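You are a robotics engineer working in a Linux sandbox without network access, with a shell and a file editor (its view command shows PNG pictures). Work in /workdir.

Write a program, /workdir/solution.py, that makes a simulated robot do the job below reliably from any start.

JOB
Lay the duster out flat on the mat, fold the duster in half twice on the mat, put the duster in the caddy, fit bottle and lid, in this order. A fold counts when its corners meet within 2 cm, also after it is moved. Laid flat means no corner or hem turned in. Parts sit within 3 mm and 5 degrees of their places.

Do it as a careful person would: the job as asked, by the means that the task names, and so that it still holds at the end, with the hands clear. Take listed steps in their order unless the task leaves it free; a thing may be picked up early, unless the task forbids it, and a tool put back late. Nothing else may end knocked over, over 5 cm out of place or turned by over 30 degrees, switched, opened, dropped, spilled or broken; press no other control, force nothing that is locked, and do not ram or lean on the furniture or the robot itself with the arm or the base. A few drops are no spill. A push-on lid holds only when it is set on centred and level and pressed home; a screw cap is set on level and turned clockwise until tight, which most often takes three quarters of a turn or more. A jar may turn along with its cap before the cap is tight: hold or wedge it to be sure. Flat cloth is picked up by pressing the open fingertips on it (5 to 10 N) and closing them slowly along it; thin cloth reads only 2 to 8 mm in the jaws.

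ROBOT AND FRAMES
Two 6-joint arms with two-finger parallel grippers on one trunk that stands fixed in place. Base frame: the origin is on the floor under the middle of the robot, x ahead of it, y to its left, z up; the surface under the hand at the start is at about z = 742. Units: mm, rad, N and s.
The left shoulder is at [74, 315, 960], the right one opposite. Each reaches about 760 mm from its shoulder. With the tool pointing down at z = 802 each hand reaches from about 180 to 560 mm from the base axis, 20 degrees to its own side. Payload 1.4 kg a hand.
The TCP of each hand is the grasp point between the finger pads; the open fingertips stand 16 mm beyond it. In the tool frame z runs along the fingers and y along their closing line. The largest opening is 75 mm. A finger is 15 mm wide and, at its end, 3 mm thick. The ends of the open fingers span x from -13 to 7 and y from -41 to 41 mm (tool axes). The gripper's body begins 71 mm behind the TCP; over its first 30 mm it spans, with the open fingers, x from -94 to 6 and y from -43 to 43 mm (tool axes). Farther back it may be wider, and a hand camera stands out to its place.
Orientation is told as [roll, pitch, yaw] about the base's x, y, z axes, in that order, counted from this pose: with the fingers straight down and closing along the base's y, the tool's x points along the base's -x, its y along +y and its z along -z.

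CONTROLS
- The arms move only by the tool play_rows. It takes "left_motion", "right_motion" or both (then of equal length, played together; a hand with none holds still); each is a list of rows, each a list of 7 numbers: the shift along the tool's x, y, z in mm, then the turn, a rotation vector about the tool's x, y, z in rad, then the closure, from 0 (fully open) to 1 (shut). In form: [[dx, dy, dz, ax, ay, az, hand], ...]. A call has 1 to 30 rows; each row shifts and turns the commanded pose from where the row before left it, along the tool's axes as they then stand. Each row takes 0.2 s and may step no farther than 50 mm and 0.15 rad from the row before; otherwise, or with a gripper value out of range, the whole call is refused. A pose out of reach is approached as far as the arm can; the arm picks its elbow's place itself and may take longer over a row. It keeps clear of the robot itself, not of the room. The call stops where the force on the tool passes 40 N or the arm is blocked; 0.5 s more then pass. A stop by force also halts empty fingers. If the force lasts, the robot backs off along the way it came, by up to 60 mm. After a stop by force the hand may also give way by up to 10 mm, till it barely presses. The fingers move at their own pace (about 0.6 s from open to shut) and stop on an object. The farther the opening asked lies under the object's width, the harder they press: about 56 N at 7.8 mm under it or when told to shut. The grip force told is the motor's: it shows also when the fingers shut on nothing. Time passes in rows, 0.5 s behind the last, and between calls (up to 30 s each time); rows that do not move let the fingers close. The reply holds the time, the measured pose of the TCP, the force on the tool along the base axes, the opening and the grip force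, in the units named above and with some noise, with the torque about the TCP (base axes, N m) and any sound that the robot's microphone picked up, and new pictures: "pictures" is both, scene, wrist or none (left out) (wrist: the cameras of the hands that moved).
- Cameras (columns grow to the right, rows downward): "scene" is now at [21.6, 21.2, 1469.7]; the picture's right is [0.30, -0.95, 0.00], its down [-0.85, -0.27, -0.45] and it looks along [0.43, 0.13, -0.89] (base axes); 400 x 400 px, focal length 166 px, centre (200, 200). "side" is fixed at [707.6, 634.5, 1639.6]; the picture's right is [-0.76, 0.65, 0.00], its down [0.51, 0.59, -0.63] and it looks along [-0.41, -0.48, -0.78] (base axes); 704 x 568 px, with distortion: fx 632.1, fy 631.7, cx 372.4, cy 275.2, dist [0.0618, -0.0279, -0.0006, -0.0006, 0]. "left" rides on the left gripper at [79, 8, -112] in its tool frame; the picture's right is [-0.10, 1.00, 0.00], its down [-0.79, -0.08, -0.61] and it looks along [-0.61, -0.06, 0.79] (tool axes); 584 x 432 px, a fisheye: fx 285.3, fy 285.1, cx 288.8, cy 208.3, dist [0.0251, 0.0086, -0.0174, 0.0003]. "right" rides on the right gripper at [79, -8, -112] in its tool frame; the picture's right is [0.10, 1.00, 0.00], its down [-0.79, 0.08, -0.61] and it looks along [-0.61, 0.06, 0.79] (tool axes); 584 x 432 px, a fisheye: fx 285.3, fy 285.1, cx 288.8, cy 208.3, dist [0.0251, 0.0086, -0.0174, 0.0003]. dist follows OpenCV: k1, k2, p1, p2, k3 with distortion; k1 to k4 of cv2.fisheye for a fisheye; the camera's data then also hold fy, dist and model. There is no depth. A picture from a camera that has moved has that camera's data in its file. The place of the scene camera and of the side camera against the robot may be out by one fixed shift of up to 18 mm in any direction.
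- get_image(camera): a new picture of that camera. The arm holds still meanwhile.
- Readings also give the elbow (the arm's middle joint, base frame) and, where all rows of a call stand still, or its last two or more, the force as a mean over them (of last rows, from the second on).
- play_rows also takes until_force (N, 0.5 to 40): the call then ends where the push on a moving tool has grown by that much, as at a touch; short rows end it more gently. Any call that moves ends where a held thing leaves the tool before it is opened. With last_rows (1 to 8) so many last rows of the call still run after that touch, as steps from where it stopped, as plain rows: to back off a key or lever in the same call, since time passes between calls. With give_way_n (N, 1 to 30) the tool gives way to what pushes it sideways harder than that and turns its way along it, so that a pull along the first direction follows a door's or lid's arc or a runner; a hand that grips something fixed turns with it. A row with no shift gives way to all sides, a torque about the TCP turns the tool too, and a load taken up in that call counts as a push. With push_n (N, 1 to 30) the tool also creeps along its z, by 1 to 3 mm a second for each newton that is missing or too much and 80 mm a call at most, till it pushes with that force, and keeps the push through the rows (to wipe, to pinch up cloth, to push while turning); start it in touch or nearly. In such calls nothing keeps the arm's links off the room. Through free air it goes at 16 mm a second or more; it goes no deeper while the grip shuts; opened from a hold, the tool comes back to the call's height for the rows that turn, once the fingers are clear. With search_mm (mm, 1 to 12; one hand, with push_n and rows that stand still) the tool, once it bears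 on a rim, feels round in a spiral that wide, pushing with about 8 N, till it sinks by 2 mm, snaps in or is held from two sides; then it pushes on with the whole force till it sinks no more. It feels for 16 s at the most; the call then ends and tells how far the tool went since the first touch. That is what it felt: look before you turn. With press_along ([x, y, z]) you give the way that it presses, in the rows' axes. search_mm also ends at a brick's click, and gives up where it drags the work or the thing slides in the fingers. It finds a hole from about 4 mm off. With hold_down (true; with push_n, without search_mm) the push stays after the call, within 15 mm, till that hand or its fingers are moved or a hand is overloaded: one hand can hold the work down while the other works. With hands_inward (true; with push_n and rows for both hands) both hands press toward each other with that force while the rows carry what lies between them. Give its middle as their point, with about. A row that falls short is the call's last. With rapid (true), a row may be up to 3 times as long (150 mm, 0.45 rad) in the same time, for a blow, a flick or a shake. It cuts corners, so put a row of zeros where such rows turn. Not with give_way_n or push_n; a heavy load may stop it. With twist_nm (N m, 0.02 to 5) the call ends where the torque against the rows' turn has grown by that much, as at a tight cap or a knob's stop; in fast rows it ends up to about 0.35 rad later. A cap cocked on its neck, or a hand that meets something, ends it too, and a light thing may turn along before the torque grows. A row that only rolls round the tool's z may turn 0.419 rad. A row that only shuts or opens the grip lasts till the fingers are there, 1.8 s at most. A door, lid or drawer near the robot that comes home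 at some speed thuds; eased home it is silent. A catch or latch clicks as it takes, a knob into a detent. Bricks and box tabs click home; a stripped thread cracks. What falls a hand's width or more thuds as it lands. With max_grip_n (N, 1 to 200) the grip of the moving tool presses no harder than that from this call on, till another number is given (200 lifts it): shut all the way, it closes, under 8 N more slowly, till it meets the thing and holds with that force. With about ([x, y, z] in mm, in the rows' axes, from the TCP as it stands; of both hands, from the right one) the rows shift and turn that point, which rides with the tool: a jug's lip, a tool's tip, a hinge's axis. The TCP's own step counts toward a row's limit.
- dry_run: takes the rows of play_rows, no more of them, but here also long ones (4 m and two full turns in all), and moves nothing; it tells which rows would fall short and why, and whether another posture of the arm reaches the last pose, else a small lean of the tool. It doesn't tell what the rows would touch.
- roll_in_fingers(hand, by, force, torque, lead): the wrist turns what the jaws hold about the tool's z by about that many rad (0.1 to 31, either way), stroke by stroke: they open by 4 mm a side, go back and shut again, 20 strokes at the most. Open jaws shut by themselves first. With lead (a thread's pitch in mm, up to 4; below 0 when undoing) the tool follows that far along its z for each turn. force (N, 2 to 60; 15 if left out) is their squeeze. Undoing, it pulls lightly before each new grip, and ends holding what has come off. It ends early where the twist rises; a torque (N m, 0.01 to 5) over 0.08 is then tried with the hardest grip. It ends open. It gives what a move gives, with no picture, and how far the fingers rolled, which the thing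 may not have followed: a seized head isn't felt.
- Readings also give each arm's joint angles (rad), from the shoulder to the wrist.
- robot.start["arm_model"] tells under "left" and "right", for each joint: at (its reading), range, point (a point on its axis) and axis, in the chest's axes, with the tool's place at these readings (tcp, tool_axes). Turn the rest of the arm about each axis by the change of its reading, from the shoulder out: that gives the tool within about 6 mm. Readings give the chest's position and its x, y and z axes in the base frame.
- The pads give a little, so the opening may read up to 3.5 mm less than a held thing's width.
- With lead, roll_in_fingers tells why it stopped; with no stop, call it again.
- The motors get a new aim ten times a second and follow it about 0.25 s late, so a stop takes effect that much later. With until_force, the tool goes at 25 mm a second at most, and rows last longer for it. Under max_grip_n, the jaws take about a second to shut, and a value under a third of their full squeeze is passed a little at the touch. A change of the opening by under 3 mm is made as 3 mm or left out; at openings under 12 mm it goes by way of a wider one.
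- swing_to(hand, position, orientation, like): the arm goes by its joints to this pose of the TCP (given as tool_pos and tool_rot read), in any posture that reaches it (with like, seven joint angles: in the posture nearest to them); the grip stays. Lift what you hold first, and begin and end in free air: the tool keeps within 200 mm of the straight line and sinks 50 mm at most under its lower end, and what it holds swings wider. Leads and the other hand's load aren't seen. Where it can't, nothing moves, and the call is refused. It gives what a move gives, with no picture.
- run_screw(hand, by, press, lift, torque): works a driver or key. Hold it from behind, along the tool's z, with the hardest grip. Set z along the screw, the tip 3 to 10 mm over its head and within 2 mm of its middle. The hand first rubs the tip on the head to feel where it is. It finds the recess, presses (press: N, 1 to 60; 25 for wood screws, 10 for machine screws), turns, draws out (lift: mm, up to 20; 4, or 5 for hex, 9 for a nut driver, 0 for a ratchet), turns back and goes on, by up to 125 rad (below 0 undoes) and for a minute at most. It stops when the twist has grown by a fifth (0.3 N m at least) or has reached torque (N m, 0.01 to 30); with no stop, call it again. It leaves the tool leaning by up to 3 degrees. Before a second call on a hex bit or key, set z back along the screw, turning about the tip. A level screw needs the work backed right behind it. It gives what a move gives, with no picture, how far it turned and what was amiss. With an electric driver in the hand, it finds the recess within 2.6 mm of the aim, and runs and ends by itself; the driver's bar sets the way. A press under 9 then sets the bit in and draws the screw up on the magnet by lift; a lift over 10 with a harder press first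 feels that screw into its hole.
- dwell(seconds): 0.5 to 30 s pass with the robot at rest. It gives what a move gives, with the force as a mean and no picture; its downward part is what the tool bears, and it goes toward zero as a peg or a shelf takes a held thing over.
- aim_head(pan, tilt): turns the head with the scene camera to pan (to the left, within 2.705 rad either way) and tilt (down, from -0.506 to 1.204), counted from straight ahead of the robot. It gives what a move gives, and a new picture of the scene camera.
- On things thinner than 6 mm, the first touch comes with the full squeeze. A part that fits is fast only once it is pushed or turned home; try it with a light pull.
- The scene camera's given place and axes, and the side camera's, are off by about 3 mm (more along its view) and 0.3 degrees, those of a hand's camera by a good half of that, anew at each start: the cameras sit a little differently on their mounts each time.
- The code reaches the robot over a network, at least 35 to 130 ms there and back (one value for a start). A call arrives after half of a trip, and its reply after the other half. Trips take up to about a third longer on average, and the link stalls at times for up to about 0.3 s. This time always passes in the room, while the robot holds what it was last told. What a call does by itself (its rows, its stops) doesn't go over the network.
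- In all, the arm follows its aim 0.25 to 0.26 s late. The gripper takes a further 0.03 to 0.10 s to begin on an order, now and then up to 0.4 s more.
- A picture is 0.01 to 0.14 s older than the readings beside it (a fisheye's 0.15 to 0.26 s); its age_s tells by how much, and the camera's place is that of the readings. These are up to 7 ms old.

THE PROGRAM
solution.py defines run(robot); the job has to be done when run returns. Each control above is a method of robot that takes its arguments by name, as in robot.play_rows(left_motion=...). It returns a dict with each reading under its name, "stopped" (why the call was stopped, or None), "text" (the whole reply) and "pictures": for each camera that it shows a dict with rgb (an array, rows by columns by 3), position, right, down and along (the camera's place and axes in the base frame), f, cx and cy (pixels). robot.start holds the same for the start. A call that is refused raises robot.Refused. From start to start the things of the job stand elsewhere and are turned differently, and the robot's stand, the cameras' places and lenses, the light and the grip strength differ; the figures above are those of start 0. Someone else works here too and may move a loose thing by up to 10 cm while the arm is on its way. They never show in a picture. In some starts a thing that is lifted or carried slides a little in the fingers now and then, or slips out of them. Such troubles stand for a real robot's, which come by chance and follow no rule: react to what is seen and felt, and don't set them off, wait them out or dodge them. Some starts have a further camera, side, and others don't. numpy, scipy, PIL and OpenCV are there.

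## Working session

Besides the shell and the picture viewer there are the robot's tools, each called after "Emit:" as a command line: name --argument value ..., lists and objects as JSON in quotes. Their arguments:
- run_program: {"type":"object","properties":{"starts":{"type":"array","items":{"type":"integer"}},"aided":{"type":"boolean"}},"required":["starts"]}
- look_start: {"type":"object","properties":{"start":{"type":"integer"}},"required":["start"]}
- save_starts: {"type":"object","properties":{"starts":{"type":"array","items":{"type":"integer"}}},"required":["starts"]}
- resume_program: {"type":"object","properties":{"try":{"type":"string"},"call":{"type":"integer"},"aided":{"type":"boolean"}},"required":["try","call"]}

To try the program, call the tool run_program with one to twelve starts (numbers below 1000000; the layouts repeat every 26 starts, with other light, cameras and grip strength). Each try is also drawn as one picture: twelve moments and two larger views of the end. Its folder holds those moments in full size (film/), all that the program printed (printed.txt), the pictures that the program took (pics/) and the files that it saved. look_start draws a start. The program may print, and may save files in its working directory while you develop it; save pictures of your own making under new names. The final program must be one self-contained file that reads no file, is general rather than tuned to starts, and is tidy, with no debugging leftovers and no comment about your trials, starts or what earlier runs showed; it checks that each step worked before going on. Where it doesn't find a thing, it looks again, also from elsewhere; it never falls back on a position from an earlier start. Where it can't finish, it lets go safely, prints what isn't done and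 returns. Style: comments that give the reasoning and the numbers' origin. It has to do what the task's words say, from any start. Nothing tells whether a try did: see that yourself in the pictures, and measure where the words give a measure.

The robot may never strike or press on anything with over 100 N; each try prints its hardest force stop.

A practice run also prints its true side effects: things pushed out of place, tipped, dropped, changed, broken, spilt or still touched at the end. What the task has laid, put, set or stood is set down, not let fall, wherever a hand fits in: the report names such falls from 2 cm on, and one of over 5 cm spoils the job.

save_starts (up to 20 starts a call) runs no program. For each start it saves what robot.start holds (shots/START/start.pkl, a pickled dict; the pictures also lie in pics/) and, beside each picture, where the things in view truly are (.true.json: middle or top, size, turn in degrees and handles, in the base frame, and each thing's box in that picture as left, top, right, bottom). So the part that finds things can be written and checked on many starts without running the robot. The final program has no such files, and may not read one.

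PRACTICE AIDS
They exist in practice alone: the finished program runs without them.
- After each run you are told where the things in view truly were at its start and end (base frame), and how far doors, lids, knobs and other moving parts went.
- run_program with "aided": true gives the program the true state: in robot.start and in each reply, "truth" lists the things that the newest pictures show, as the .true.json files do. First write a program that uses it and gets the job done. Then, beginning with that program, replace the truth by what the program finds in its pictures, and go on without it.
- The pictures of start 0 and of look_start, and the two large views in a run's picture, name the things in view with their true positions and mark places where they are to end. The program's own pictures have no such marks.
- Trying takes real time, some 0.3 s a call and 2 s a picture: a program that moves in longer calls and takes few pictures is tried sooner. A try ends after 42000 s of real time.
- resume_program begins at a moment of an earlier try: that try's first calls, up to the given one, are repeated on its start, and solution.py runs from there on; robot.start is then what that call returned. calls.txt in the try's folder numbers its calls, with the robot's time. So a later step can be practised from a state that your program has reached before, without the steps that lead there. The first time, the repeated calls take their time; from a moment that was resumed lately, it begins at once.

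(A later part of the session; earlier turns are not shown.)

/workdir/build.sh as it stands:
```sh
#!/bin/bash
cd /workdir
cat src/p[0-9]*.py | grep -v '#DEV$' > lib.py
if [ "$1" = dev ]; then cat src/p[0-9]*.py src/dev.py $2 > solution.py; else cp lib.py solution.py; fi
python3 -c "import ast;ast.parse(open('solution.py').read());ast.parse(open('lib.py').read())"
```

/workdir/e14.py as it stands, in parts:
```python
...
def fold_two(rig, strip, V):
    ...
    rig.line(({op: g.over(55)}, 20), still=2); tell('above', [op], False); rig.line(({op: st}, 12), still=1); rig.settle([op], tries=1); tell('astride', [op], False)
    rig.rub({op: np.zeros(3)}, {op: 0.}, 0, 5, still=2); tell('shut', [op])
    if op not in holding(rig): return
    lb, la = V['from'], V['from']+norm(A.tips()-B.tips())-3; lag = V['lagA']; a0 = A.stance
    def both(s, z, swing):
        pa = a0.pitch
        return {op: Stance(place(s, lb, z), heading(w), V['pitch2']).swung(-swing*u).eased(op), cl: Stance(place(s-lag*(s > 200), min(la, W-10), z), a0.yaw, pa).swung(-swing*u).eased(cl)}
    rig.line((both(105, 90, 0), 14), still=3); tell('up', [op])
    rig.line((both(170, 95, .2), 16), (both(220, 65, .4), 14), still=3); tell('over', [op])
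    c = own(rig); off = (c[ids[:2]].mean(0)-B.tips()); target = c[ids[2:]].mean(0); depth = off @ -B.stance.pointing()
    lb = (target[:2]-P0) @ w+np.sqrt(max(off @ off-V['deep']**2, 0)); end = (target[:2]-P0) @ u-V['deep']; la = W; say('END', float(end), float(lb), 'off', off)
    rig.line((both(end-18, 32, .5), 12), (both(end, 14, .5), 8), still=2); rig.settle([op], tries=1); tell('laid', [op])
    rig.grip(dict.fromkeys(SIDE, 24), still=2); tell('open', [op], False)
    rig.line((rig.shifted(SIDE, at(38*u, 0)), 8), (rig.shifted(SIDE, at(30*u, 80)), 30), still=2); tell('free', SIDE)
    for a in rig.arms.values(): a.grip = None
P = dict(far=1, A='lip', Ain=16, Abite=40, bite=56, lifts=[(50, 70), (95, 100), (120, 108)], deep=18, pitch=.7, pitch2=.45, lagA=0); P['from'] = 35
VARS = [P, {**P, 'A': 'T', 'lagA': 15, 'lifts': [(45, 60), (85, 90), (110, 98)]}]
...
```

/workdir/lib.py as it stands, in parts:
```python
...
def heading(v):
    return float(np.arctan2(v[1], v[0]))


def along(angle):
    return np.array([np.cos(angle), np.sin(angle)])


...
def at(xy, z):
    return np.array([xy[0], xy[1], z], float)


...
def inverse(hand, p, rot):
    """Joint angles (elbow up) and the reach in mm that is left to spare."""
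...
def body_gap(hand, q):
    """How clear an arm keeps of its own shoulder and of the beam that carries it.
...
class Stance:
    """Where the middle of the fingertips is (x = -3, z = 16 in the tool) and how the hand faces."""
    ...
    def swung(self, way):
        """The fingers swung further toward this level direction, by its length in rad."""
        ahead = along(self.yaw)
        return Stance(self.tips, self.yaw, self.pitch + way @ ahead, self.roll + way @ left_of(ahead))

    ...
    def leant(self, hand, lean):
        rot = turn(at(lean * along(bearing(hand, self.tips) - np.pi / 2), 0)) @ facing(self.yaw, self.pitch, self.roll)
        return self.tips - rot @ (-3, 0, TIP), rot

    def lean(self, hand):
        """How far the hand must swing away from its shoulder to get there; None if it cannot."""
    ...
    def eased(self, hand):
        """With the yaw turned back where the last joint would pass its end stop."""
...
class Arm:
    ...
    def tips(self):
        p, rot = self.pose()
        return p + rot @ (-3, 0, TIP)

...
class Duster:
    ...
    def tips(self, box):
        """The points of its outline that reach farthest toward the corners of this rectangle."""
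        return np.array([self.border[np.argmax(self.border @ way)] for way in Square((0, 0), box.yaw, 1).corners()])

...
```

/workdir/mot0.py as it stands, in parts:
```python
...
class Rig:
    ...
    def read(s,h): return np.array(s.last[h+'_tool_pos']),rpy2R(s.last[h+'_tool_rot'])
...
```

```bash
cd /workdir; cat src/p01_geometry.py; cat mres.py lr.sh av.py
```

```text
import re
from itertools import product

import cv2
import numpy as np
from scipy import ndimage
from scipy.optimize import least_squares
from scipy.spatial.transform import Rotation

# ----------------------------------------------------------------------------
# Geometry and kinematics (mm, rad)
# ----------------------------------------------------------------------------

MAT_Z = 742.0       # top of the mat, from the task
TABLE_Z = 740.0     # the mat is 2 mm thick
MAT_HALF = 210.0    # the mat is 420 mm square
TIP = 16.0          # the fingertips stand this far beyond the TCP
OPENING = 75.0
UP = np.array([0.0, 0.0, 1.0])
FINGERS_DOWN = np.diag([-1.0, 1.0, -1.0])   # tool axes at roll = pitch = yaw = 0
SIDE = {"left": 1, "right": -1}
OTHER = {"left": "right", "right": "left"}

# Joint ranges of robot.start["arm_model"] (its third joint is locked and left
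# out), less a margin for the friction lead that is added to every command.
JOINT_MIN = np.array([-2.50, -1.45, 0.60, -1.49, 0.10, -2.00])   # the elbow is straight at 0.24
JOINT_MAX = np.array([2.50, 2.00, 2.95, 1.49, 3.04, 2.00])


class Failed(Exception):
    """A step cannot be finished; the text says why."""


class Knocked(Failed):
    """The robot stopped a move because the arm met something or lost its load."""


def turn(vector):
    return cv2.Rodrigues(np.array(vector, float))[0]


def turn_vector(matrix):
    return Rotation.from_matrix(matrix).as_rotvec()


def norm(v):
    return float(np.linalg.norm(v))


def unit(v):
    return np.asarray(v, float) / max(norm(v), 1e-9)


def heading(v):
    return float(np.arctan2(v[1], v[0]))


def along(angle):
    return np.array([np.cos(angle), np.sin(angle)])


def left_of(v):
    return np.array([-v[1], v[0]])


def wrap(angle, period=2 * np.pi):
    return (angle + period / 2) % period - period / 2


def at(xy, z):
    return np.array([xy[0], xy[1], z], float)


def ramp(value, bad, good):
    """0 at `bad` and beyond, 1 at `good` and beyond."""
    return np.clip((value - bad) / (good - bad), 0, 1)


def cross2(a, b):
    return a[..., 0] * b[..., 1] - a[..., 1] * b[..., 0]


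def arm_base(hand):
    """Where the first joint's upright axis passes the shoulder's height."""
    return np.array([60.0, 300.0 * SIDE[hand], 960.0])


def forward(hand, q):
    """TCP, tool axes, and a point and the axis of each joint.

    The link lengths are the distances between the axes in arm_model."""
    s = SIDE[hand]
    links = [((0, 0, 0), (0, 0, -s), q[0]),
             ((20, 0, 0), (0, 1, 0), q[1]),
             ((0, 0, 264), (0, 1, 0), q[2] - np.pi / 2),
             ((245, 0, 60), (0, 1, 0), q[3]),
             ((74, 0, 0), (0, 0, s), q[4] - np.pi / 2),
             ((0, 0, 0), (-s, 0, 0), q[5])]
    p, rot, points, axes = arm_base(hand), np.eye(3), [], []
    for offset, axis, angle in links:
        p = p + rot @ offset
        points.append(p)
        axes.append(rot @ axis)
        rot = rot @ turn(np.multiply(axis, angle))
    tool = rot @ np.array([[0, 0, 1], [0, 1, 0], [-1, 0, 0]])
    return p + rot @ (166.3, 0, -44), tool, np.array(points), np.array(axes)


def inverse(hand, p, rot):
    """Joint angles (elbow up) and the reach in mm that is left to spare."""
    s = SIDE[hand]
    wrist = p - 44 * rot[:, 0] - 166.3 * rot[:, 2] - arm_base(hand)
    azimuth = heading(wrist)
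    out = at(along(azimuth), 0)
    across = np.array([-out[1], out[0], 0.0])
    z = rot[:, 2]
    pitch = np.arctan2(-z[2], z @ out)
    r = np.hypot(*wrist[:2]) - 20 - 74 * np.cos(pitch)
    h = wrist[2] + 74 * np.sin(pitch)
    upper, fore, span = 264.0, np.hypot(245, 60), np.hypot(r, h)
    bend = np.arccos(np.clip((span**2 - upper**2 - fore**2) / (2 * upper * fore), -1, 1))
    shoulder = np.arctan2(r, h) - np.arctan2(fore * np.sin(bend), upper + fore * np.cos(bend))
    elbow = bend + np.arctan2(60, 245)
    x0 = -np.sin(pitch) * out - np.cos(pitch) * UP
    y0 = np.array([z[1] * x0[2] - z[2] * x0[1], z[2] * x0[0] - z[0] * x0[2], z[0] * x0[1] - z[1] * x0[0]])
    roll = np.arctan2(rot[:, 0] @ y0, rot[:, 0] @ x0)
    q = [-s * azimuth, shoulder, elbow, pitch - shoulder - elbow + np.pi / 2,
         np.pi / 2 + s * np.arcsin(np.clip(z @ across, -1, 1)), -s * roll]
    return np.array(q), upper + fore - span


def reaches(hand, p, rot, spare=14.0, margin=0.07):
    """The margins cover the few mm and degrees by which the true arm differs."""
    q, left = inverse(hand, p, rot)
    return left >= spare and np.all(q >= JOINT_MIN + margin) and np.all(q <= JOINT_MAX - margin)


# Balls that cover a hand, as x, y, z in the tool's axes and radius: from the task's
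# figures for the fingers, body and camera, and the pictures for the rest.
HAND_BALLS = np.array([(-8, 0, -22, 24), (-24, 0, -55, 38), (-44, 0, -88, 52), (-44, 52, -80, 26),
                       (-44, -52, -80, 26), (-44, 0, -135, 40), (35, 0, -118, 22), (84, 0, -116, 24)], float)
FINGER_BALLS = np.array([(-3, 30, 0, 22), (-3, -30, 0, 22), (-25, 44, -45, 26), (-25, -44, -45, 26)], float)   # open


def balls(hand, q):
    """Balls that cover the hand, wrist and arm at these joint angles: x, y, z, radius."""
    p, rot, points, axes = forward(hand, q)
    shoulder, elbow, wrist, last = points[1:5]
    arm = [last, last + 62 * SIDE[hand] * axes[4]] + [*np.linspace(wrist, elbow, 5), (shoulder + elbow) / 2, shoulder]
    radii = [44, 44, 52, 62, 64, 64, 62, 44, 44]    # the forearm is cranked, so it needs larger ones
    return np.vstack([np.c_[p + HAND_BALLS[:, :3] @ rot.T, HAND_BALLS[:, 3]], np.c_[arm, radii]])


def gap(a, b):
    """The least distance between two sets of balls."""
    return float((np.linalg.norm(a[:, None, :3] - b[:, :3], axis=2) - a[:, None, 3] - b[:, 3]).min())


def body_gap(hand, q):
    """How clear an arm keeps of its own shoulder and of the beam that carries it.

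    The robot cuts a move short of these; the sizes are fitted to where dry_run says so."""
    p, rot = forward(hand, q)[:2]
    shape = np.vstack([np.c_[p + FINGER_BALLS[:, :3] @ rot.T, FINGER_BALLS[:, 3]], balls(hand, q)])
    beam = np.hypot(np.maximum(shape[:, 0] - 175, 0), np.maximum(shape[:, 2] - 870, 0)) - shape[:, 3]
    return min(beam[:-1].min(), gap(shape[:12], shape[-2:]) - 22)


def bearing(hand, p):
    return heading(np.asarray(p)[:2] - arm_base(hand)[:2])


def facing(yaw, pitch=0.0, roll=0.0):
    """Fingers down, closing across the heading `yaw`, then swung forward by `pitch` and to the left by `roll`.

    The hand's camera is at the back and looks along that heading."""
    return turn(yaw * UP) @ turn([0, -pitch, 0]) @ turn([roll, 0, 0]) @ FINGERS_DOWN


class Stance:
    """Where the middle of the fingertips is (x = -3, z = 16 in the tool) and how the hand faces."""

    def __init__(self, tips, yaw, pitch=0.0, roll=0.0):
        self.tips, self.yaw, self.pitch, self.roll = np.array(tips, float), float(yaw), float(pitch), float(roll)

    def moved(self, shift):
        return Stance(self.tips + shift, self.yaw, self.pitch, self.roll)

    def raised_to(self, z):
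        return self.moved((z - self.tips[2]) * UP)

    def swung(self, way):
        """The fingers swung further toward this level direction, by its length in rad."""
        ahead = along(self.yaw)
        return Stance(self.tips, self.yaw, self.pitch + way @ ahead, self.roll + way @ left_of(ahead))

    def pointing(self):
        return facing(self.yaw, self.pitch, self.roll)[:, 2]

    def leant(self, hand, lean):
        rot = turn(at(lean * along(bearing(hand, self.tips) - np.pi / 2), 0)) @ facing(self.yaw, self.pitch, self.roll)
        return self.tips - rot @ (-3, 0, TIP), rot

    def lean(self, hand):
        """How far the hand must swing away from its shoulder to get there; None if it cannot."""
        for high in np.arange(0, 1.75, 0.1):
            if reaches(hand, *self.leant(hand, high)):
                low = max(high - 0.1, 0)
                for _ in range(5 if high else 0):
                    middle = (low + high) / 2
                    low, high = (low, middle) if reaches(hand, *self.leant(hand, middle)) else (middle, high)
                return high
        return None

    def eased(self, hand):
        """With the yaw turned back where the last joint would pass its end stop."""
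        stance = self.moved(0)
        for _ in range(4):
            last = inverse(hand, *stance.leant(hand, 0))[0][5]
            if abs(last) <= 1.905:
                break
            stance.yaw -= SIDE[hand] * (last - np.clip(last, -1.9, 1.9))
        return stance

    def pose(self, hand):
        """The tool's pose; for a place that is too far, or too near the robot, at the nearest one that will do."""
        stance = self
        for _ in range(20):
            stance = stance.eased(hand)
            lean = stance.lean(hand)
            if lean is None:
                shift = 15 * unit(at(arm_base(hand) + (250, 0, 0) - stance.tips, 0))
            else:
                pose = stance.leant(hand, lean)
                lacking = -body_gap(hand, inverse(hand, *pose)[0]) if stance.tips[0] < 380 else 0
                if lacking <= 0:
                    return pose
                shift = (lacking + 1, 0, 0)
            stance = stance.moved(shift)
        raise Failed("the %s hand cannot get there" % hand)


def backed(pose, distance):
    return pose[0] - distance * pose[1][:, 2], pose[1]


def stance_of(p, rot):
    yaw, back, roll = Rotation.from_matrix(rot @ FINGERS_DOWN).as_euler("ZYX")
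    return Stance(p + rot @ (-3, 0, TIP), yaw, -back, roll)


def poses_of(stances):
    return {hand: stance.pose(hand) for hand, stance in stances.items()}


def angles_of(poses):
    return {hand: inverse(hand, *pose)[0] for hand, pose in poses.items()}


def wrist_yaw(hand, tips, yaw, most=1.8):
    """The yaw nearest to `yaw` that the last joint allows at this place."""
    home = bearing(hand, tips)
    return home + float(np.clip(wrap(yaw - home), -most, most))
"""mock resume: python3 mres.py START statefile x y yaw"""
import sys,os,numpy as np,mock
from mock import *
n=int(sys.argv[1]); d='/tmp/mock_res'; os.system(f'rm -rf {d}; mkdir {d}'); m=Mock(n); os.chdir(d)
G={'__name__':'sol'}; exec(compile(open('/workdir/solution.py').read(),'/workdir/solution.py','exec'),G)
rig=G['load_state'](sys.argv[2],None); m.mat=Square(rig.mat.centre,rig.mat.yaw,210)
for h,a in rig.arms.items(): m.pose[h]=a.sent
m.k=4; b=Square([float(x) for x in sys.argv[3:5]],float(sys.argv[5]),(72,147)); m.poly=b.corners(); m.own=np.c_[m.poly[[0,3,3,0]],[744]*4]; m.start.update(m.reply(pictures=m.start['pictures']))
L=G['load_state']
def load(p,r):
    rig=L(p,r)
    for a in rig.arms.values(): a.calibration=G['Calibration'](a.hand); a.calibration.mean[:]=0; a.calibration.cov*=1e-6
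    return rig
G['load_state']=load; G['find_caddy']=lambda *a:G['Square'](m.T['caddyT']['top'],0,96.3)
G['run'](m); os.system(r"grep -v 'view\|tips' dev.txt | cut -c1-220")
#!/bin/bash
# last N resumed runs
for d in $(ls -d runs/0* | tail -${1:-1}); do echo $d; grep -v 'view\|  tips\|PINCH\|DONE\|gap [0-9]' $d/dev.txt | sed "s/{'.*}//" | cut -c1-230; done; date
import sys,glob
from ld import *
# av.py run[,run] [cols] [skip labels]: all views of resumed runs
ims=[];labs=[]
for run in sys.argv[1].split(','):
    d=glob.glob(f'runs/{run}_start*')[0]; s=d.split('start')[1]
    ids=range(len(glob.glob(d+'/views/*.png'))) if len(sys.argv)<4 else map(int,sys.argv[3].split(','))
    for i in ids:
        v=load(run,s,i)
        if v is None: continue
        uv=v.project(v.C)
        if 'side' in v.label or 'scene' in v.label:
            c=v.project(np.array(v.truth['duster']['centre'])+v.off)[0]; H=100 if 'side' in v.label else 50; k=150/H
            im=cv2.resize(cv2.getRectSubPix(v.rgb[:,:,::-1].copy(),(2*H,2*H),tuple(map(float,c))),None,fx=k,fy=k,interpolation=cv2.INTER_CUBIC); uv=(uv-c+H)*k
        else:
            im=cv2.resize(v.rgb[0:360,110:470,::-1],(300,300),interpolation=cv2.INTER_AREA); uv=(uv-(110,0))*300/360
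        for j,p in enumerate(uv): cv2.putText(im,str(j),tuple(int(np.clip(x,-99,999)) for x in p),0,.4,(0,0,255),1)
        ims.append(im); labs.append(f'{run} {i} {v.label} {getattr(v,"hand","")}')
mont(ims,int(sys.argv[2]) if len(sys.argv)>2 else 5,'v/a.png',1.0,labs)
```

```bash
cd /workdir; cat > t42.py <<'E'
from lib import *
import pickle
w=along(-1.05); u=-np.array([np.sin(1.05),np.cos(1.05)]); P0=np.array([391.1,-55.5])-148.7*u-71.7*w
for hand,l,yaws in (('left',30,[heading(w)]),('right',133,[heading(-w),heading(u),heading(-u)])):
  for yaw in yaws:
    for pitch in (0,.25,.45,.6):
        out=[]
        for sw in (0,.15,.3,.5):
            st=Stance(at(P0+279*u+l*w,756),yaw,pitch).swung(-sw*u).eased(hand)
            le=st.lean(hand)
            out.append((None if le is None else round(le,2), None if le is None else round(body_gap(hand,inverse(hand,*st.leant(hand,le))[0]))))
        print(hand,round(yaw,2),pitch,st.tips.round(),out)
E
python3 t42.py; sed -n 50,92p src/p09_folding.py
```

```text
left -1.05 0 [257. -84. 756.] [(np.float64(0.0), 19), (np.float64(0.0), 3), (np.float64(0.0), -11), (np.float64(0.0), -22)]
left -1.05 0.25 [257. -84. 756.] [(np.float64(0.0), 0), (np.float64(0.0), -17), (np.float64(0.0), -24), (np.float64(0.0), -24)]
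left -1.05 0.45 [257. -84. 756.] [(np.float64(0.0), -9), (np.float64(0.0), -24), (np.float64(0.0), -24), (np.float64(0.0), -24)]
left -1.05 0.6 [257. -84. 756.] [(np.float64(0.0), -14), (np.float64(0.0), -24), (np.float64(0.0), -24), (np.float64(0.0), -24)]
right 2.09 0 [ 309. -174.  756.] [(np.float64(0.0), 42), (np.float64(0.0), 30), (np.float64(0.0), 19), (np.float64(0.0), 8)]
right 2.09 0.25 [ 309. -174.  756.] [(np.float64(0.0), 55), (np.float64(0.0), 41), (np.float64(0.0), 30), (np.float64(0.0), 16)]
right 2.09 0.45 [ 309. -174.  756.] [(np.float64(0.0), 65), (np.float64(0.0), 51), (np.float64(0.0), 38), (np.float64(0.0), 23)]
right 2.09 0.6 [ 309. -174.  756.] [(np.float64(0.0), 72), (np.float64(0.0), 58), (np.float64(0.0), 44), (np.float64(0.0), 28)]
right -2.62 0 [ 309. -174.  756.] [(np.float64(0.0), 61), (np.float64(0.0), 63), (np.float64(0.0), 64), (np.float64(0.0), 65)]
right -2.62 0.25 [ 309. -174.  756.] [(np.float64(0.0), 59), (np.float64(0.0), 60), (np.float64(0.0), 62), (np.float64(0.0), 64)]
right -2.62 0.45 [ 309. -174.  756.] [(np.float64(0.0), 57), (np.float64(0.0), 59), (np.float64(0.0), 60), (np.float64(0.0), 62)]
right -2.62 0.6 [ 309. -174.  756.] [(np.float64(0.0), 47), (np.float64(0.0), 57), (np.float64(0.0), 59), (np.float64(0.0), 60)]
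right 0.52 0 [ 309. -174.  756.] [(np.float64(0.0), 37), (np.float64(0.0), 18), (np.float64(0.0), 4), (np.float64(0.0), -12)]
right 0.52 0.25 [ 309. -174.  756.] [(np.float64(0.0), 8), (np.float64(0.0), -5), (np.float64(0.0), -15), (None, None)]
right 0.52 0.45 [ 309. -174.  756.] [(np.float64(0.0), -8), (np.float64(0.0), -17), (None, None), (None, None)]
right 0.52 0.6 [ 309. -174.  756.] [(np.float64(0.0), -17), (None, None), (None, None), (None, None)]
                                    for (hand, s), lean in zip(stances.items(), leans)) < 0:
                return np.inf
            cost += sum(leans) + max(-self.rig.stance_gap(stances), 0) / 10
            cost += sum(abs(wrap(s.yaw - self.stances[hand].yaw - self.twist)) for hand, s in stances.items())
        return cost

    def perform(self):
        rig = self.rig
        say('drape', self.centre, 'twist', self.twist, 'way', self.way * 100, 'run', self.run, 'width', self.width, 'cost', float(self.cost())) #DEV
        rig.line(*self.lifting(), still=2)
        dev_look(rig, [], 'draped') #DEV
        if len(holding(rig)) < 2:
            raise Failed("the duster slipped out of the jaws")
        rig.line(*self.laying(), still=1)
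        rig.settle(SIDE, tries=1)
        dev_look(rig, SIDE, 'laid') #DEV
        # The ridge that was in the jaws still stands; the rear finger tips it over forward.
        rig.grip(dict.fromkeys(SIDE, 26), still=1)
        rig.line((rig.shifted(SIDE, at(42 * self.way, 0)), 10), (rig.shifted(SIDE, at(46 * self.way, 90)), 30))
        for arm in rig.arms.values():
            arm.grip = None


def folded(duster, way, folds):
    """The rectangle of a duster with so many neat folds, its first axis toward the last one; else None.

    The layers can't be told apart from above, but where two corners miss each other, the outline
    is longer by half as much, or no rectangle."""
    box = duster.rectangle(way)
    stray = box.outside(duster.border)
    excess = 2 * box.half - ((143, 293), (143, 143))[folds - 1]
    dev_fold(DEV['rig'], duster, box, stray) #DEV
    if not duster.unseen and excess.min() > -12 and excess.max() < DEV['excess'] and np.abs(stray).max() < DEV['stray']:
        return box
    return None


def facing_grip(rig, hand, spot, inset, bite):
    """A grip across an edge of the strip, from outside and with the hand leaning outward; None if out of reach."""
    found = stances_at(rig, hand, at(spot.tip[:2] - inset * spot.out, MAT_Z), [heading(-spot.out)], [NEAR_PITCH])
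    return Grip(spot, found[0][1], bite, np.zeros(2), found[0][0]) if found and found[0][0] < 1.2 else None
```

```bash
cd /workdir; python3 - <<'E'
s=open('e14.py').read()
s=s.replace("both(170, 95, .2), 16), (both(220, 65, .4), 14)","both(170, 95, .1), 16), (both(220, 65, .12), 14)").replace("both(end-18, 32, .5), 12), (both(end, 14, .5), 8)","both(end-18, 32, .12), 12), (both(end, 14, .12), 8)").replace("pitch2=.45","pitch2=.1")
open('e14.py','w').write(s)
E
./build.sh dev e14.py; rm -rf q; mkdir q; python3 mres.py 19 /workdir/runs/014_start45/state_1_122.pkl 391 -55 -1.05;  python3 mres.py 19 /workdir/runs/014_start45/state_1_122.pkl 391 -55 -1.05; rm -rf q; mkdir q
```

```text
[0 0s] VAR 0 Tue Dec 29 10:46:21 2026
[6 7s] AT down moving [2, 1] [[-1, 0, 2], [-1, 0, 2]] static [[293, 0, 2], [293, 0, 2]] A [[9, 139, 5]] B [[-30, -21, 82]] w 40.00 56.00 max 294.00
[10 11s] AT lift 50 70 moving [2, 1] [[-1, 0, 2], [-1, 0, 2]] static [[293, 0, 2], [293, 0, 2]] A [[53, 99, 74]] B [[-30, -21, 82]] w 4.60 56.00 max 294.00
[13 13s] AT lift 95 100 moving [2, 1] [[-1, 0, 2], [-1, 0, 2]] static [[293, 0, 2], [293, 0, 2]] A [[85, 68, 103]] B [[-30, -21, 82]] w 4.60 56.00 max 294.00
[16 15s] AT lift 120 108 moving [2, 1] [[-1, 0, 2], [-1, 0, 2]] static [[293, 0, 2], [293, 0, 2]] A [[97, 50, 112]] B [[-30, -21, 82]] w 4.60 56.00 max 294.00
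[16 15s] gapB 9.59 slope 0.83
[18 17s] AT above moving [2, 1] [[-1, 0, 2], [-1, 0, 2]] static [[293, 0, 2], [293, 0, 2]] A [[97, 50, 112]] B [[9, 5, 67]] w 4.60 56.00 max 294.00
[21 20s] AT astride moving [2, 1] [[-1, 0, 2], [-1, 0, 2]] static [[293, 0, 2], [293, 0, 2]] A [[97, 50, 112]] B [[26, 19, 25]] w 4.60 56.00 max 294.00
[24 22s] AT shut moving [2, 1] [[-1, 0, 2], [-1, 0, 2]] static [[293, 0, 2], [293, 0, 2]] A [[97, 50, 112]] B [[26, 19, 25]] w 4.60 4.60 max 294.04
[27 26s] AT up moving [2, 1] [[88, 13, 66], [88, 13, 66]] static [[293, 0, 2], [293, 0, 2]] A [[104, 134, 87]] B [[106, 36, 86]] w 4.60 4.60 max 214.99
[30 29s] AT over moving [2, 1] [[206, 6, 34], [206, 6, 34]] static [[293, 0, 2], [293, 0, 2]] A [[221, 133, 68]] B [[221, 29, 54]] w 4.60 4.60 max 93.19
[30 29s] END 275.44 28.44 off [  2.   27.  -20.1]
[34 33s] AT laid moving [2, 1] [[250, 6, -4], [250, 6, -4]] static [[293, 0, 2], [293, 0, 2]] A [[283, 131, 8]] B [[265, 29, 16]] w 4.60 4.60 max 44.59
[36 34s] AT open moving [2, 1] [[-1, 0, 2], [-1, 0, 2]] static [[293, 0, 2], [293, 0, 2]] A [[283, 131, 8]] B [[265, 29, 16]] w 24.00 24.00 max 294.00
[40 38s] AT free moving [2, 1] [[-1, 0, 2], [-1, 0, 2]] static [[293, 0, 2], [293, 0, 2]] A [[300, 135, 101]] B [[305, 22, 96]] w 24.00 24.00 max 294.00
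[0 0s] VAR 1 Tue Dec 29 10:46:25 2026
[6 9s] PINCH right Spot [535.6 -36.3 744. ] q 0.00 angle 0.00 own 1 127.85 bite 40 draw 0.00 cost 0.00 yaw 94 pitch 0.60 shift [0. 0. 0.] err [-26.4 -22.4 -39.9] F [0. 0. 0.]
[8 12s] lifted [4.6]
[11 15s] AT lift 45 60 moving [2, 1] [[-1, 0, 2], [-1, 0, 2]] static [[293, 0, 2], [293, 0, 2]] A [[46, 94, 64]] B [[-30, -21, 82]] w 4.60 56.00 max 294.00
[14 16s] AT lift 85 90 moving [2, 1] [[-1, 0, 2], [-1, 0, 2]] static [[293, 0, 2], [293, 0, 2]] A [[75, 66, 94]] B [[-30, -21, 82]] w 4.60 56.00 max 294.00
[17 18s] AT lift 110 98 moving [2, 1] [[-1, 0, 2], [-1, 0, 2]] static [[293, 0, 2], [293, 0, 2]] A [[93, 48, 101]] B [[-30, -21, 82]] w 4.60 56.00 max 294.00
[17 18s] gapB 29.04 slope 0.81
[19 20s] AT above moving [2, 1] [[-1, 0, 2], [-1, 0, 2]] static [[293, 0, 2], [293, 0, 2]] A [[93, 48, 101]] B [[9, 5, 66]] w 4.60 56.00 max 294.00
[22 23s] AT astride moving [2, 1] [[-1, 0, 2], [-1, 0, 2]] static [[293, 0, 2], [293, 0, 2]] A [[93, 48, 101]] B [[26, 19, 24]] w 4.60 56.00 max 294.00
[25 25s] AT shut moving [2, 1] [[-1, 0, 2], [-1, 0, 2]] static [[293, 0, 2], [293, 0, 2]] A [[93, 48, 101]] B [[26, 19, 24]] w 4.60 4.60 max 294.04
[28 29s] AT up moving [2, 1] [[90, 15, 68], [90, 15, 68]] static [[293, 0, 2], [293, 0, 2]] A [[104, 134, 87]] B [[106, 35, 86]] w 4.60 4.60 max 215.03
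[31 32s] AT over moving [2, 1] [[207, 9, 36], [207, 9, 36]] static [[293, 0, 2], [293, 0, 2]] A [[206, 133, 69]] B [[221, 29, 54]] w 4.60 4.60 max 93.68
[31 32s] END 275.44 24.41 off [  2.4  24.6 -17.8]
[35 36s] AT laid moving [2, 1] [[249, 5, 0], [249, 5, 0]] static [[293, 0, 2], [293, 0, 2]] A [[268, 130, 8]] B [[263, 25, 17]] w 4.60 4.60 max 45.08
[37 37s] AT open moving [2, 1] [[-1, 0, 2], [-1, 0, 2]] static [[293, 0, 2], [293, 0, 2]] A [[268, 130, 8]] B [[263, 25, 17]] w 24.00 24.00 max 294.00
[41 40s] AT free moving [2, 1] [[-1, 0, 2], [-1, 0, 2]] static [[293, 0, 2], [293, 0, 2]] A [[286, 136, 101]] B [[307, 29, 105]] w 24.00 24.00 max 294.00
```

Emit:
resume_program --try "014_start45" --call 122 --aided true

```text
start 45: the program ran to its end; ended at 300 s after 40 calls; force stops 0; side effects: none; picture: runs/024_start45/film.png
truly, at the start (base frame, mm): duster middle [392.0, -75.0, 768.0], its own corners [[390.0, -62.0, 749.0], [429.0, -136.0, 743.0], [384.0, -26.0, 785.0], [393.0, 32.0, 743.0]], 17% lying open; mat top [380.0, -50.0, 742.0], turned -90.0 degrees; caddy top [340.0, -395.0, 744.0], turned -90.0 degrees; polish bottle middle [385.0, 191.0, 792.0], turned -104.0 degrees; caddy lid middle [412.0, 375.0, 760.0], turned 144.0 degrees; caddy middle [364.0, -395.0, 767.0], turned -90.0 degrees
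truly, at the end (base frame, mm): duster middle [304.0, -103.0, 749.0], its own corners [[225.0, -68.0, 743.0], [251.0, -60.0, 750.0], [219.0, -64.0, 745.0], [228.0, -65.0, 747.0]], 27% lying open; mat top [380.0, -50.0, 742.0], turned -90.0 degrees; caddy top [340.0, -395.0, 744.0], turned -90.0 degrees; polish bottle middle [308.0, 206.0, 755.0], turned 113.0 degrees; caddy lid middle [412.0, 375.0, 760.0], turned 144.0 degrees; caddy middle [364.0, -395.0, 767.0], turned -90.0 degrees
```

Emit:
resume_program --try "014_start45" --call 122 --aided true

```text
start 45: the program ran to its end; ended at 298 s after 41 calls; force stops 0; side effects: none; picture: runs/025_start45/film.png
truly, at the start (base frame, mm): duster middle [392.0, -75.0, 768.0], its own corners [[390.0, -62.0, 749.0], [429.0, -136.0, 743.0], [384.0, -26.0, 785.0], [393.0, 32.0, 743.0]], 17% lying open; mat top [380.0, -50.0, 742.0], turned -90.0 degrees; caddy top [340.0, -395.0, 744.0], turned -90.0 degrees; polish bottle middle [385.0, 191.0, 792.0], turned -104.0 degrees; caddy lid middle [412.0, 375.0, 760.0], turned 144.0 degrees; caddy middle [364.0, -395.0, 767.0], turned -90.0 degrees
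truly, at the end (base frame, mm): duster middle [331.0, -99.0, 747.0], its own corners [[240.0, -73.0, 743.0], [236.0, -80.0, 747.0], [231.0, -77.0, 744.0], [243.0, -75.0, 745.0]], 26% lying open; mat top [380.0, -50.0, 742.0], turned -90.0 degrees; caddy top [340.0, -395.0, 744.0], turned -90.0 degrees; polish bottle middle [385.0, 191.0, 792.0], turned -104.0 degrees; caddy lid middle [412.0, 375.0, 760.0], turned 144.0 degrees; caddy middle [364.0, -395.0, 767.0], turned -90.0 degrees; leaflet middle [751.0, -157.0, 873.0], turned -94.0 degrees
```

```bash
cd /workdir; ./lr.sh 2; python3 av.py 024 6
```

```text
runs/024_start45
[0 255s] VAR 0 Tue Dec 29 10:47:05 2026
[6 262s] AT down moving [2, 1] [[-1, 0, 6], [0, 7, 5]] static [[293, 0, 4], [297, 1, 1]] A [[11, 135, 10]] B [[-26, -24, 87]] w 40.00 56.30 max 297.98
[10 267s] AT lift 50 70 moving [2, 1] [[-2, 6, 7], [1, 9, 5]] static [[292, 1, 4], [297, 1, 1]] A [[48, 100, 65]] B [[-27, -24, 87]] w 2.20 56.30 max 299.03
[13 269s] AT lift 95 100 moving [2, 1] [[12, -9, 27], [18, -3, 31]] static [[292, 1, 4], [297, 1, 1]] A [[83, 68, 95]] B [[-27, -24, 87]] w 2.20 56.30 max 285.90
[16 270s] AT lift 120 108 moving [2, 1] [[66, -43, 14], [58, -26, 11]] static [[292, 1, 4], [297, 1, 1]] A [[101, 52, 103]] B [[-27, -24, 87]] w 2.20 56.30 max 240.62
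[16 270s] gapB -24.00 slope 0.82
[18 274s] AT above moving [2, 1] [[67, -43, 14], [59, -27, 11]] static [[292, 1, 4], [297, 1, 1]] A [[101, 52, 103]] B [[65, -30, 77]] w 2.20 56.30 max 239.82
[21 277s] AT astride moving [2, 1] [[67, -43, 14], [59, -27, 11]] static [[292, 1, 4], [297, 1, 1]] A [[101, 52, 103]] B [[76, 0, 26]] w 2.20 56.30 max 239.82
[24 279s] AT shut moving [2, 1] [[57, -37, 14], [60, -24, 8]] static [[292, 1, 4], [297, 1, 1]] A [[101, 51, 103]] B [[74, 2, 27]] w 2.20 2.50 max 242.89
[27 282s] AT up moving [2, 1] [[100, -3, 87], [101, 7, 80]] static [[292, 0, 4], [297, 1, 1]] A [[106, 116, 96]] B [[103, 41, 92]] w 2.20 2.50 max 214.84
[30 286s] AT over moving [2, 1] [[221, -5, 63], [220, 5, 56]] static [[292, 0, 4], [297, 1, 1]] A [[225, 113, 66]] B [[219, 39, 68]] w 2.20 2.50 max 97.86
[30 286s] END 276.42 35.52 off [-20.4  32.7  -8.9]
[34 290s] AT laid moving [2, 1] [[270, 4, 16], [268, 15, 10]] static [[293, -1, 6], [297, 1, 1]] A [[279, 123, 16]] B [[269, 48, 20]] w 2.20 2.50 max 33.30
[36 296s] AT open moving [2, 1] [[302, 1, 15], [270, 7, 7]] static [[293, -1, 6], [297, 1, 1]] A [[280, 126, 14]] B [[269, 39, 13]] w 24.10 24.40 max 33.85
[40 300s] AT free moving [2, 1] [[300, -6, 3], [270, 7, 8]] static [[293, -1, 5], [297, 1, 1]] A [[307, 133, 95]] B [[306, 34, 91]] w 24.10 24.40 max 32.63
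runs/025_start45
[0 255s] VAR 1 Tue Dec 29 10:54:32 2026
[8 268s] lifted [3.4]
[11 270s] AT lift 45 60 moving [2, 1] [[-11, 4, 6], [-10, 12, 6]] static [[279, 10, 4], [285, 10, 1]] A [[49, 95, 54]] B [[-26, -24, 88]] w 3.40 56.30 max 296.05
[14 273s] AT lift 85 90 moving [2, 1] [[0, -7, 25], [4, 1, 29]] static [[279, 10, 4], [285, 10, 1]] A [[77, 67, 86]] B [[-26, -24, 88]] w 3.40 56.30 max 286.41
[17 274s] AT lift 110 98 moving [2, 1] [[36, -32, 27], [37, -19, 27]] static [[279, 10, 4], [285, 10, 1]] A [[97, 50, 93]] B [[-26, -24, 88]] w 3.40 56.30 max 253.58
[17 274s] gapB 17.87 slope 0.66
[19 277s] AT above moving [2, 1] [[36, -32, 27], [37, -19, 27]] static [[279, 10, 4], [285, 10, 1]] A [[97, 50, 93]] B [[43, -23, 84]] w 3.40 56.30 max 253.58
[22 280s] AT astride moving [2, 1] [[37, -33, 26], [38, -19, 27]] static [[279, 10, 4], [285, 10, 1]] A [[98, 50, 93]] B [[62, 3, 33]] w 3.40 56.30 max 252.71
[25 282s] AT shut moving [2, 1] [[39, -31, 26], [36, -23, 29]] static [[279, 10, 4], [285, 10, 1]] A [[98, 50, 93]] B [[59, 6, 36]] w 3.40 2.50 max 252.76
[28 286s] AT up moving [2, 1] [[103, -10, 97], [103, -4, 99]] static [[279, 10, 4], [285, 10, 1]] A [[104, 113, 95]] B [[106, 33, 90]] w 3.40 2.50 max 207.40
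[31 289s] AT over moving [2, 1] [[215, -15, 69], [215, -9, 71]] static [[279, 10, 4], [285, 10, 1]] A [[211, 109, 68]] B [[214, 28, 61]] w 3.40 2.50 max 100.51
[31 289s] END 263.97 46.79 off [-21.4  34.2   8.6]
[35 293s] AT laid moving [2, 1] [[256, -2, 26], [255, 4, 28]] static [[280, 10, 5], [285, 10, 1]] A [[237, 121, 37]] B [[250, 42, 17]] w 3.60 2.50 max 40.72
[37 295s] AT open moving [2, 1] [[282, 3, 22], [281, 9, 23]] static [[282, 10, 4], [285, 10, 1]] A [[235, 123, 38]] B [[270, 38, 8]] w 23.80 23.50 max 22.29
[41 298s] AT free moving [2, 1] [[296, 11, 2], [293, 16, 5]] static [[285, 16, 3], [286, 12, 1]] A [[276, 138, 98]] B [[291, 42, 86]] w 23.50 23.50 max 12.21
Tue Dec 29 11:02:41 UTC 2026
```

```bash
cd /workdir; python3 av.py 025 6
```

```text
(no output)
```

View /workdir/v/a.png

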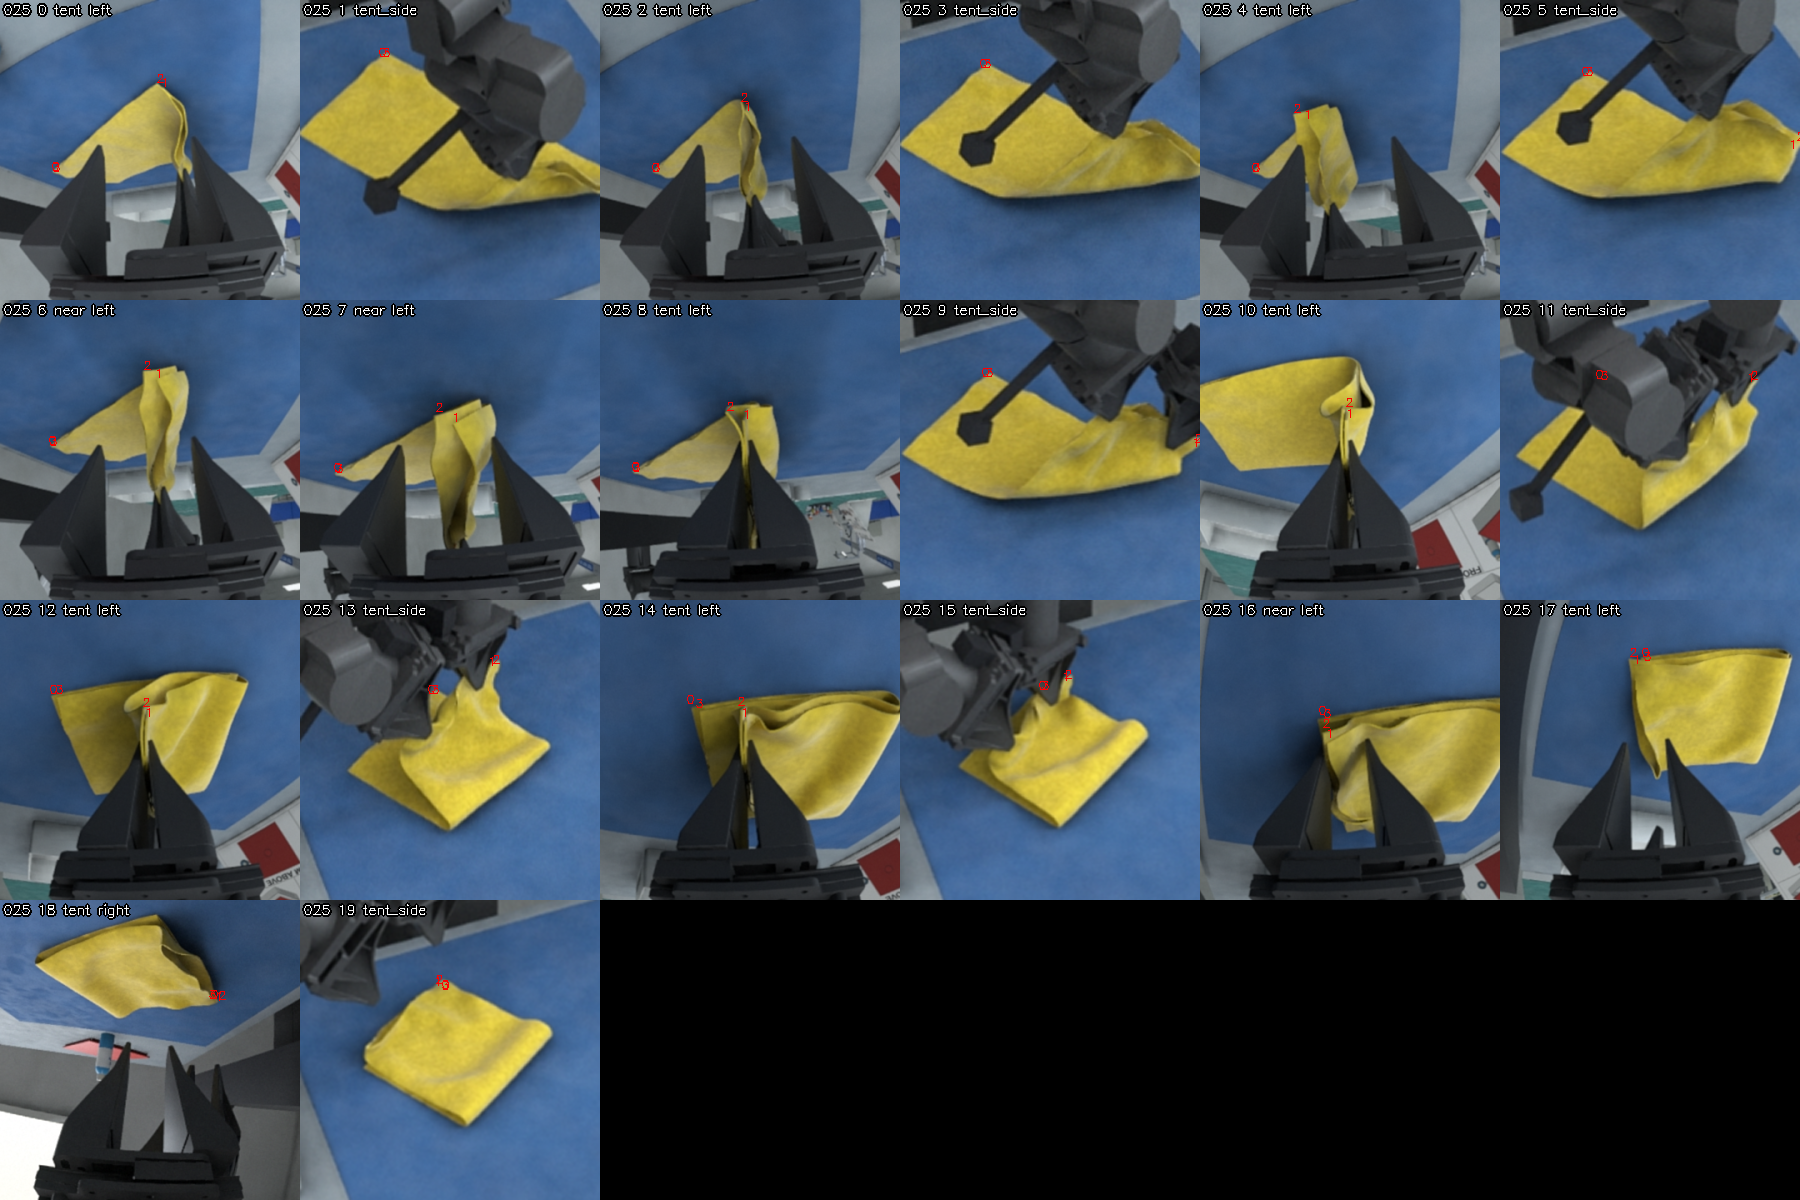

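```bash
cd /workdir; python3 av.py 024 6 0,1,3,5,8,9,11,12,14,15,16,17,18,19,20
```

```text
(no output)
```

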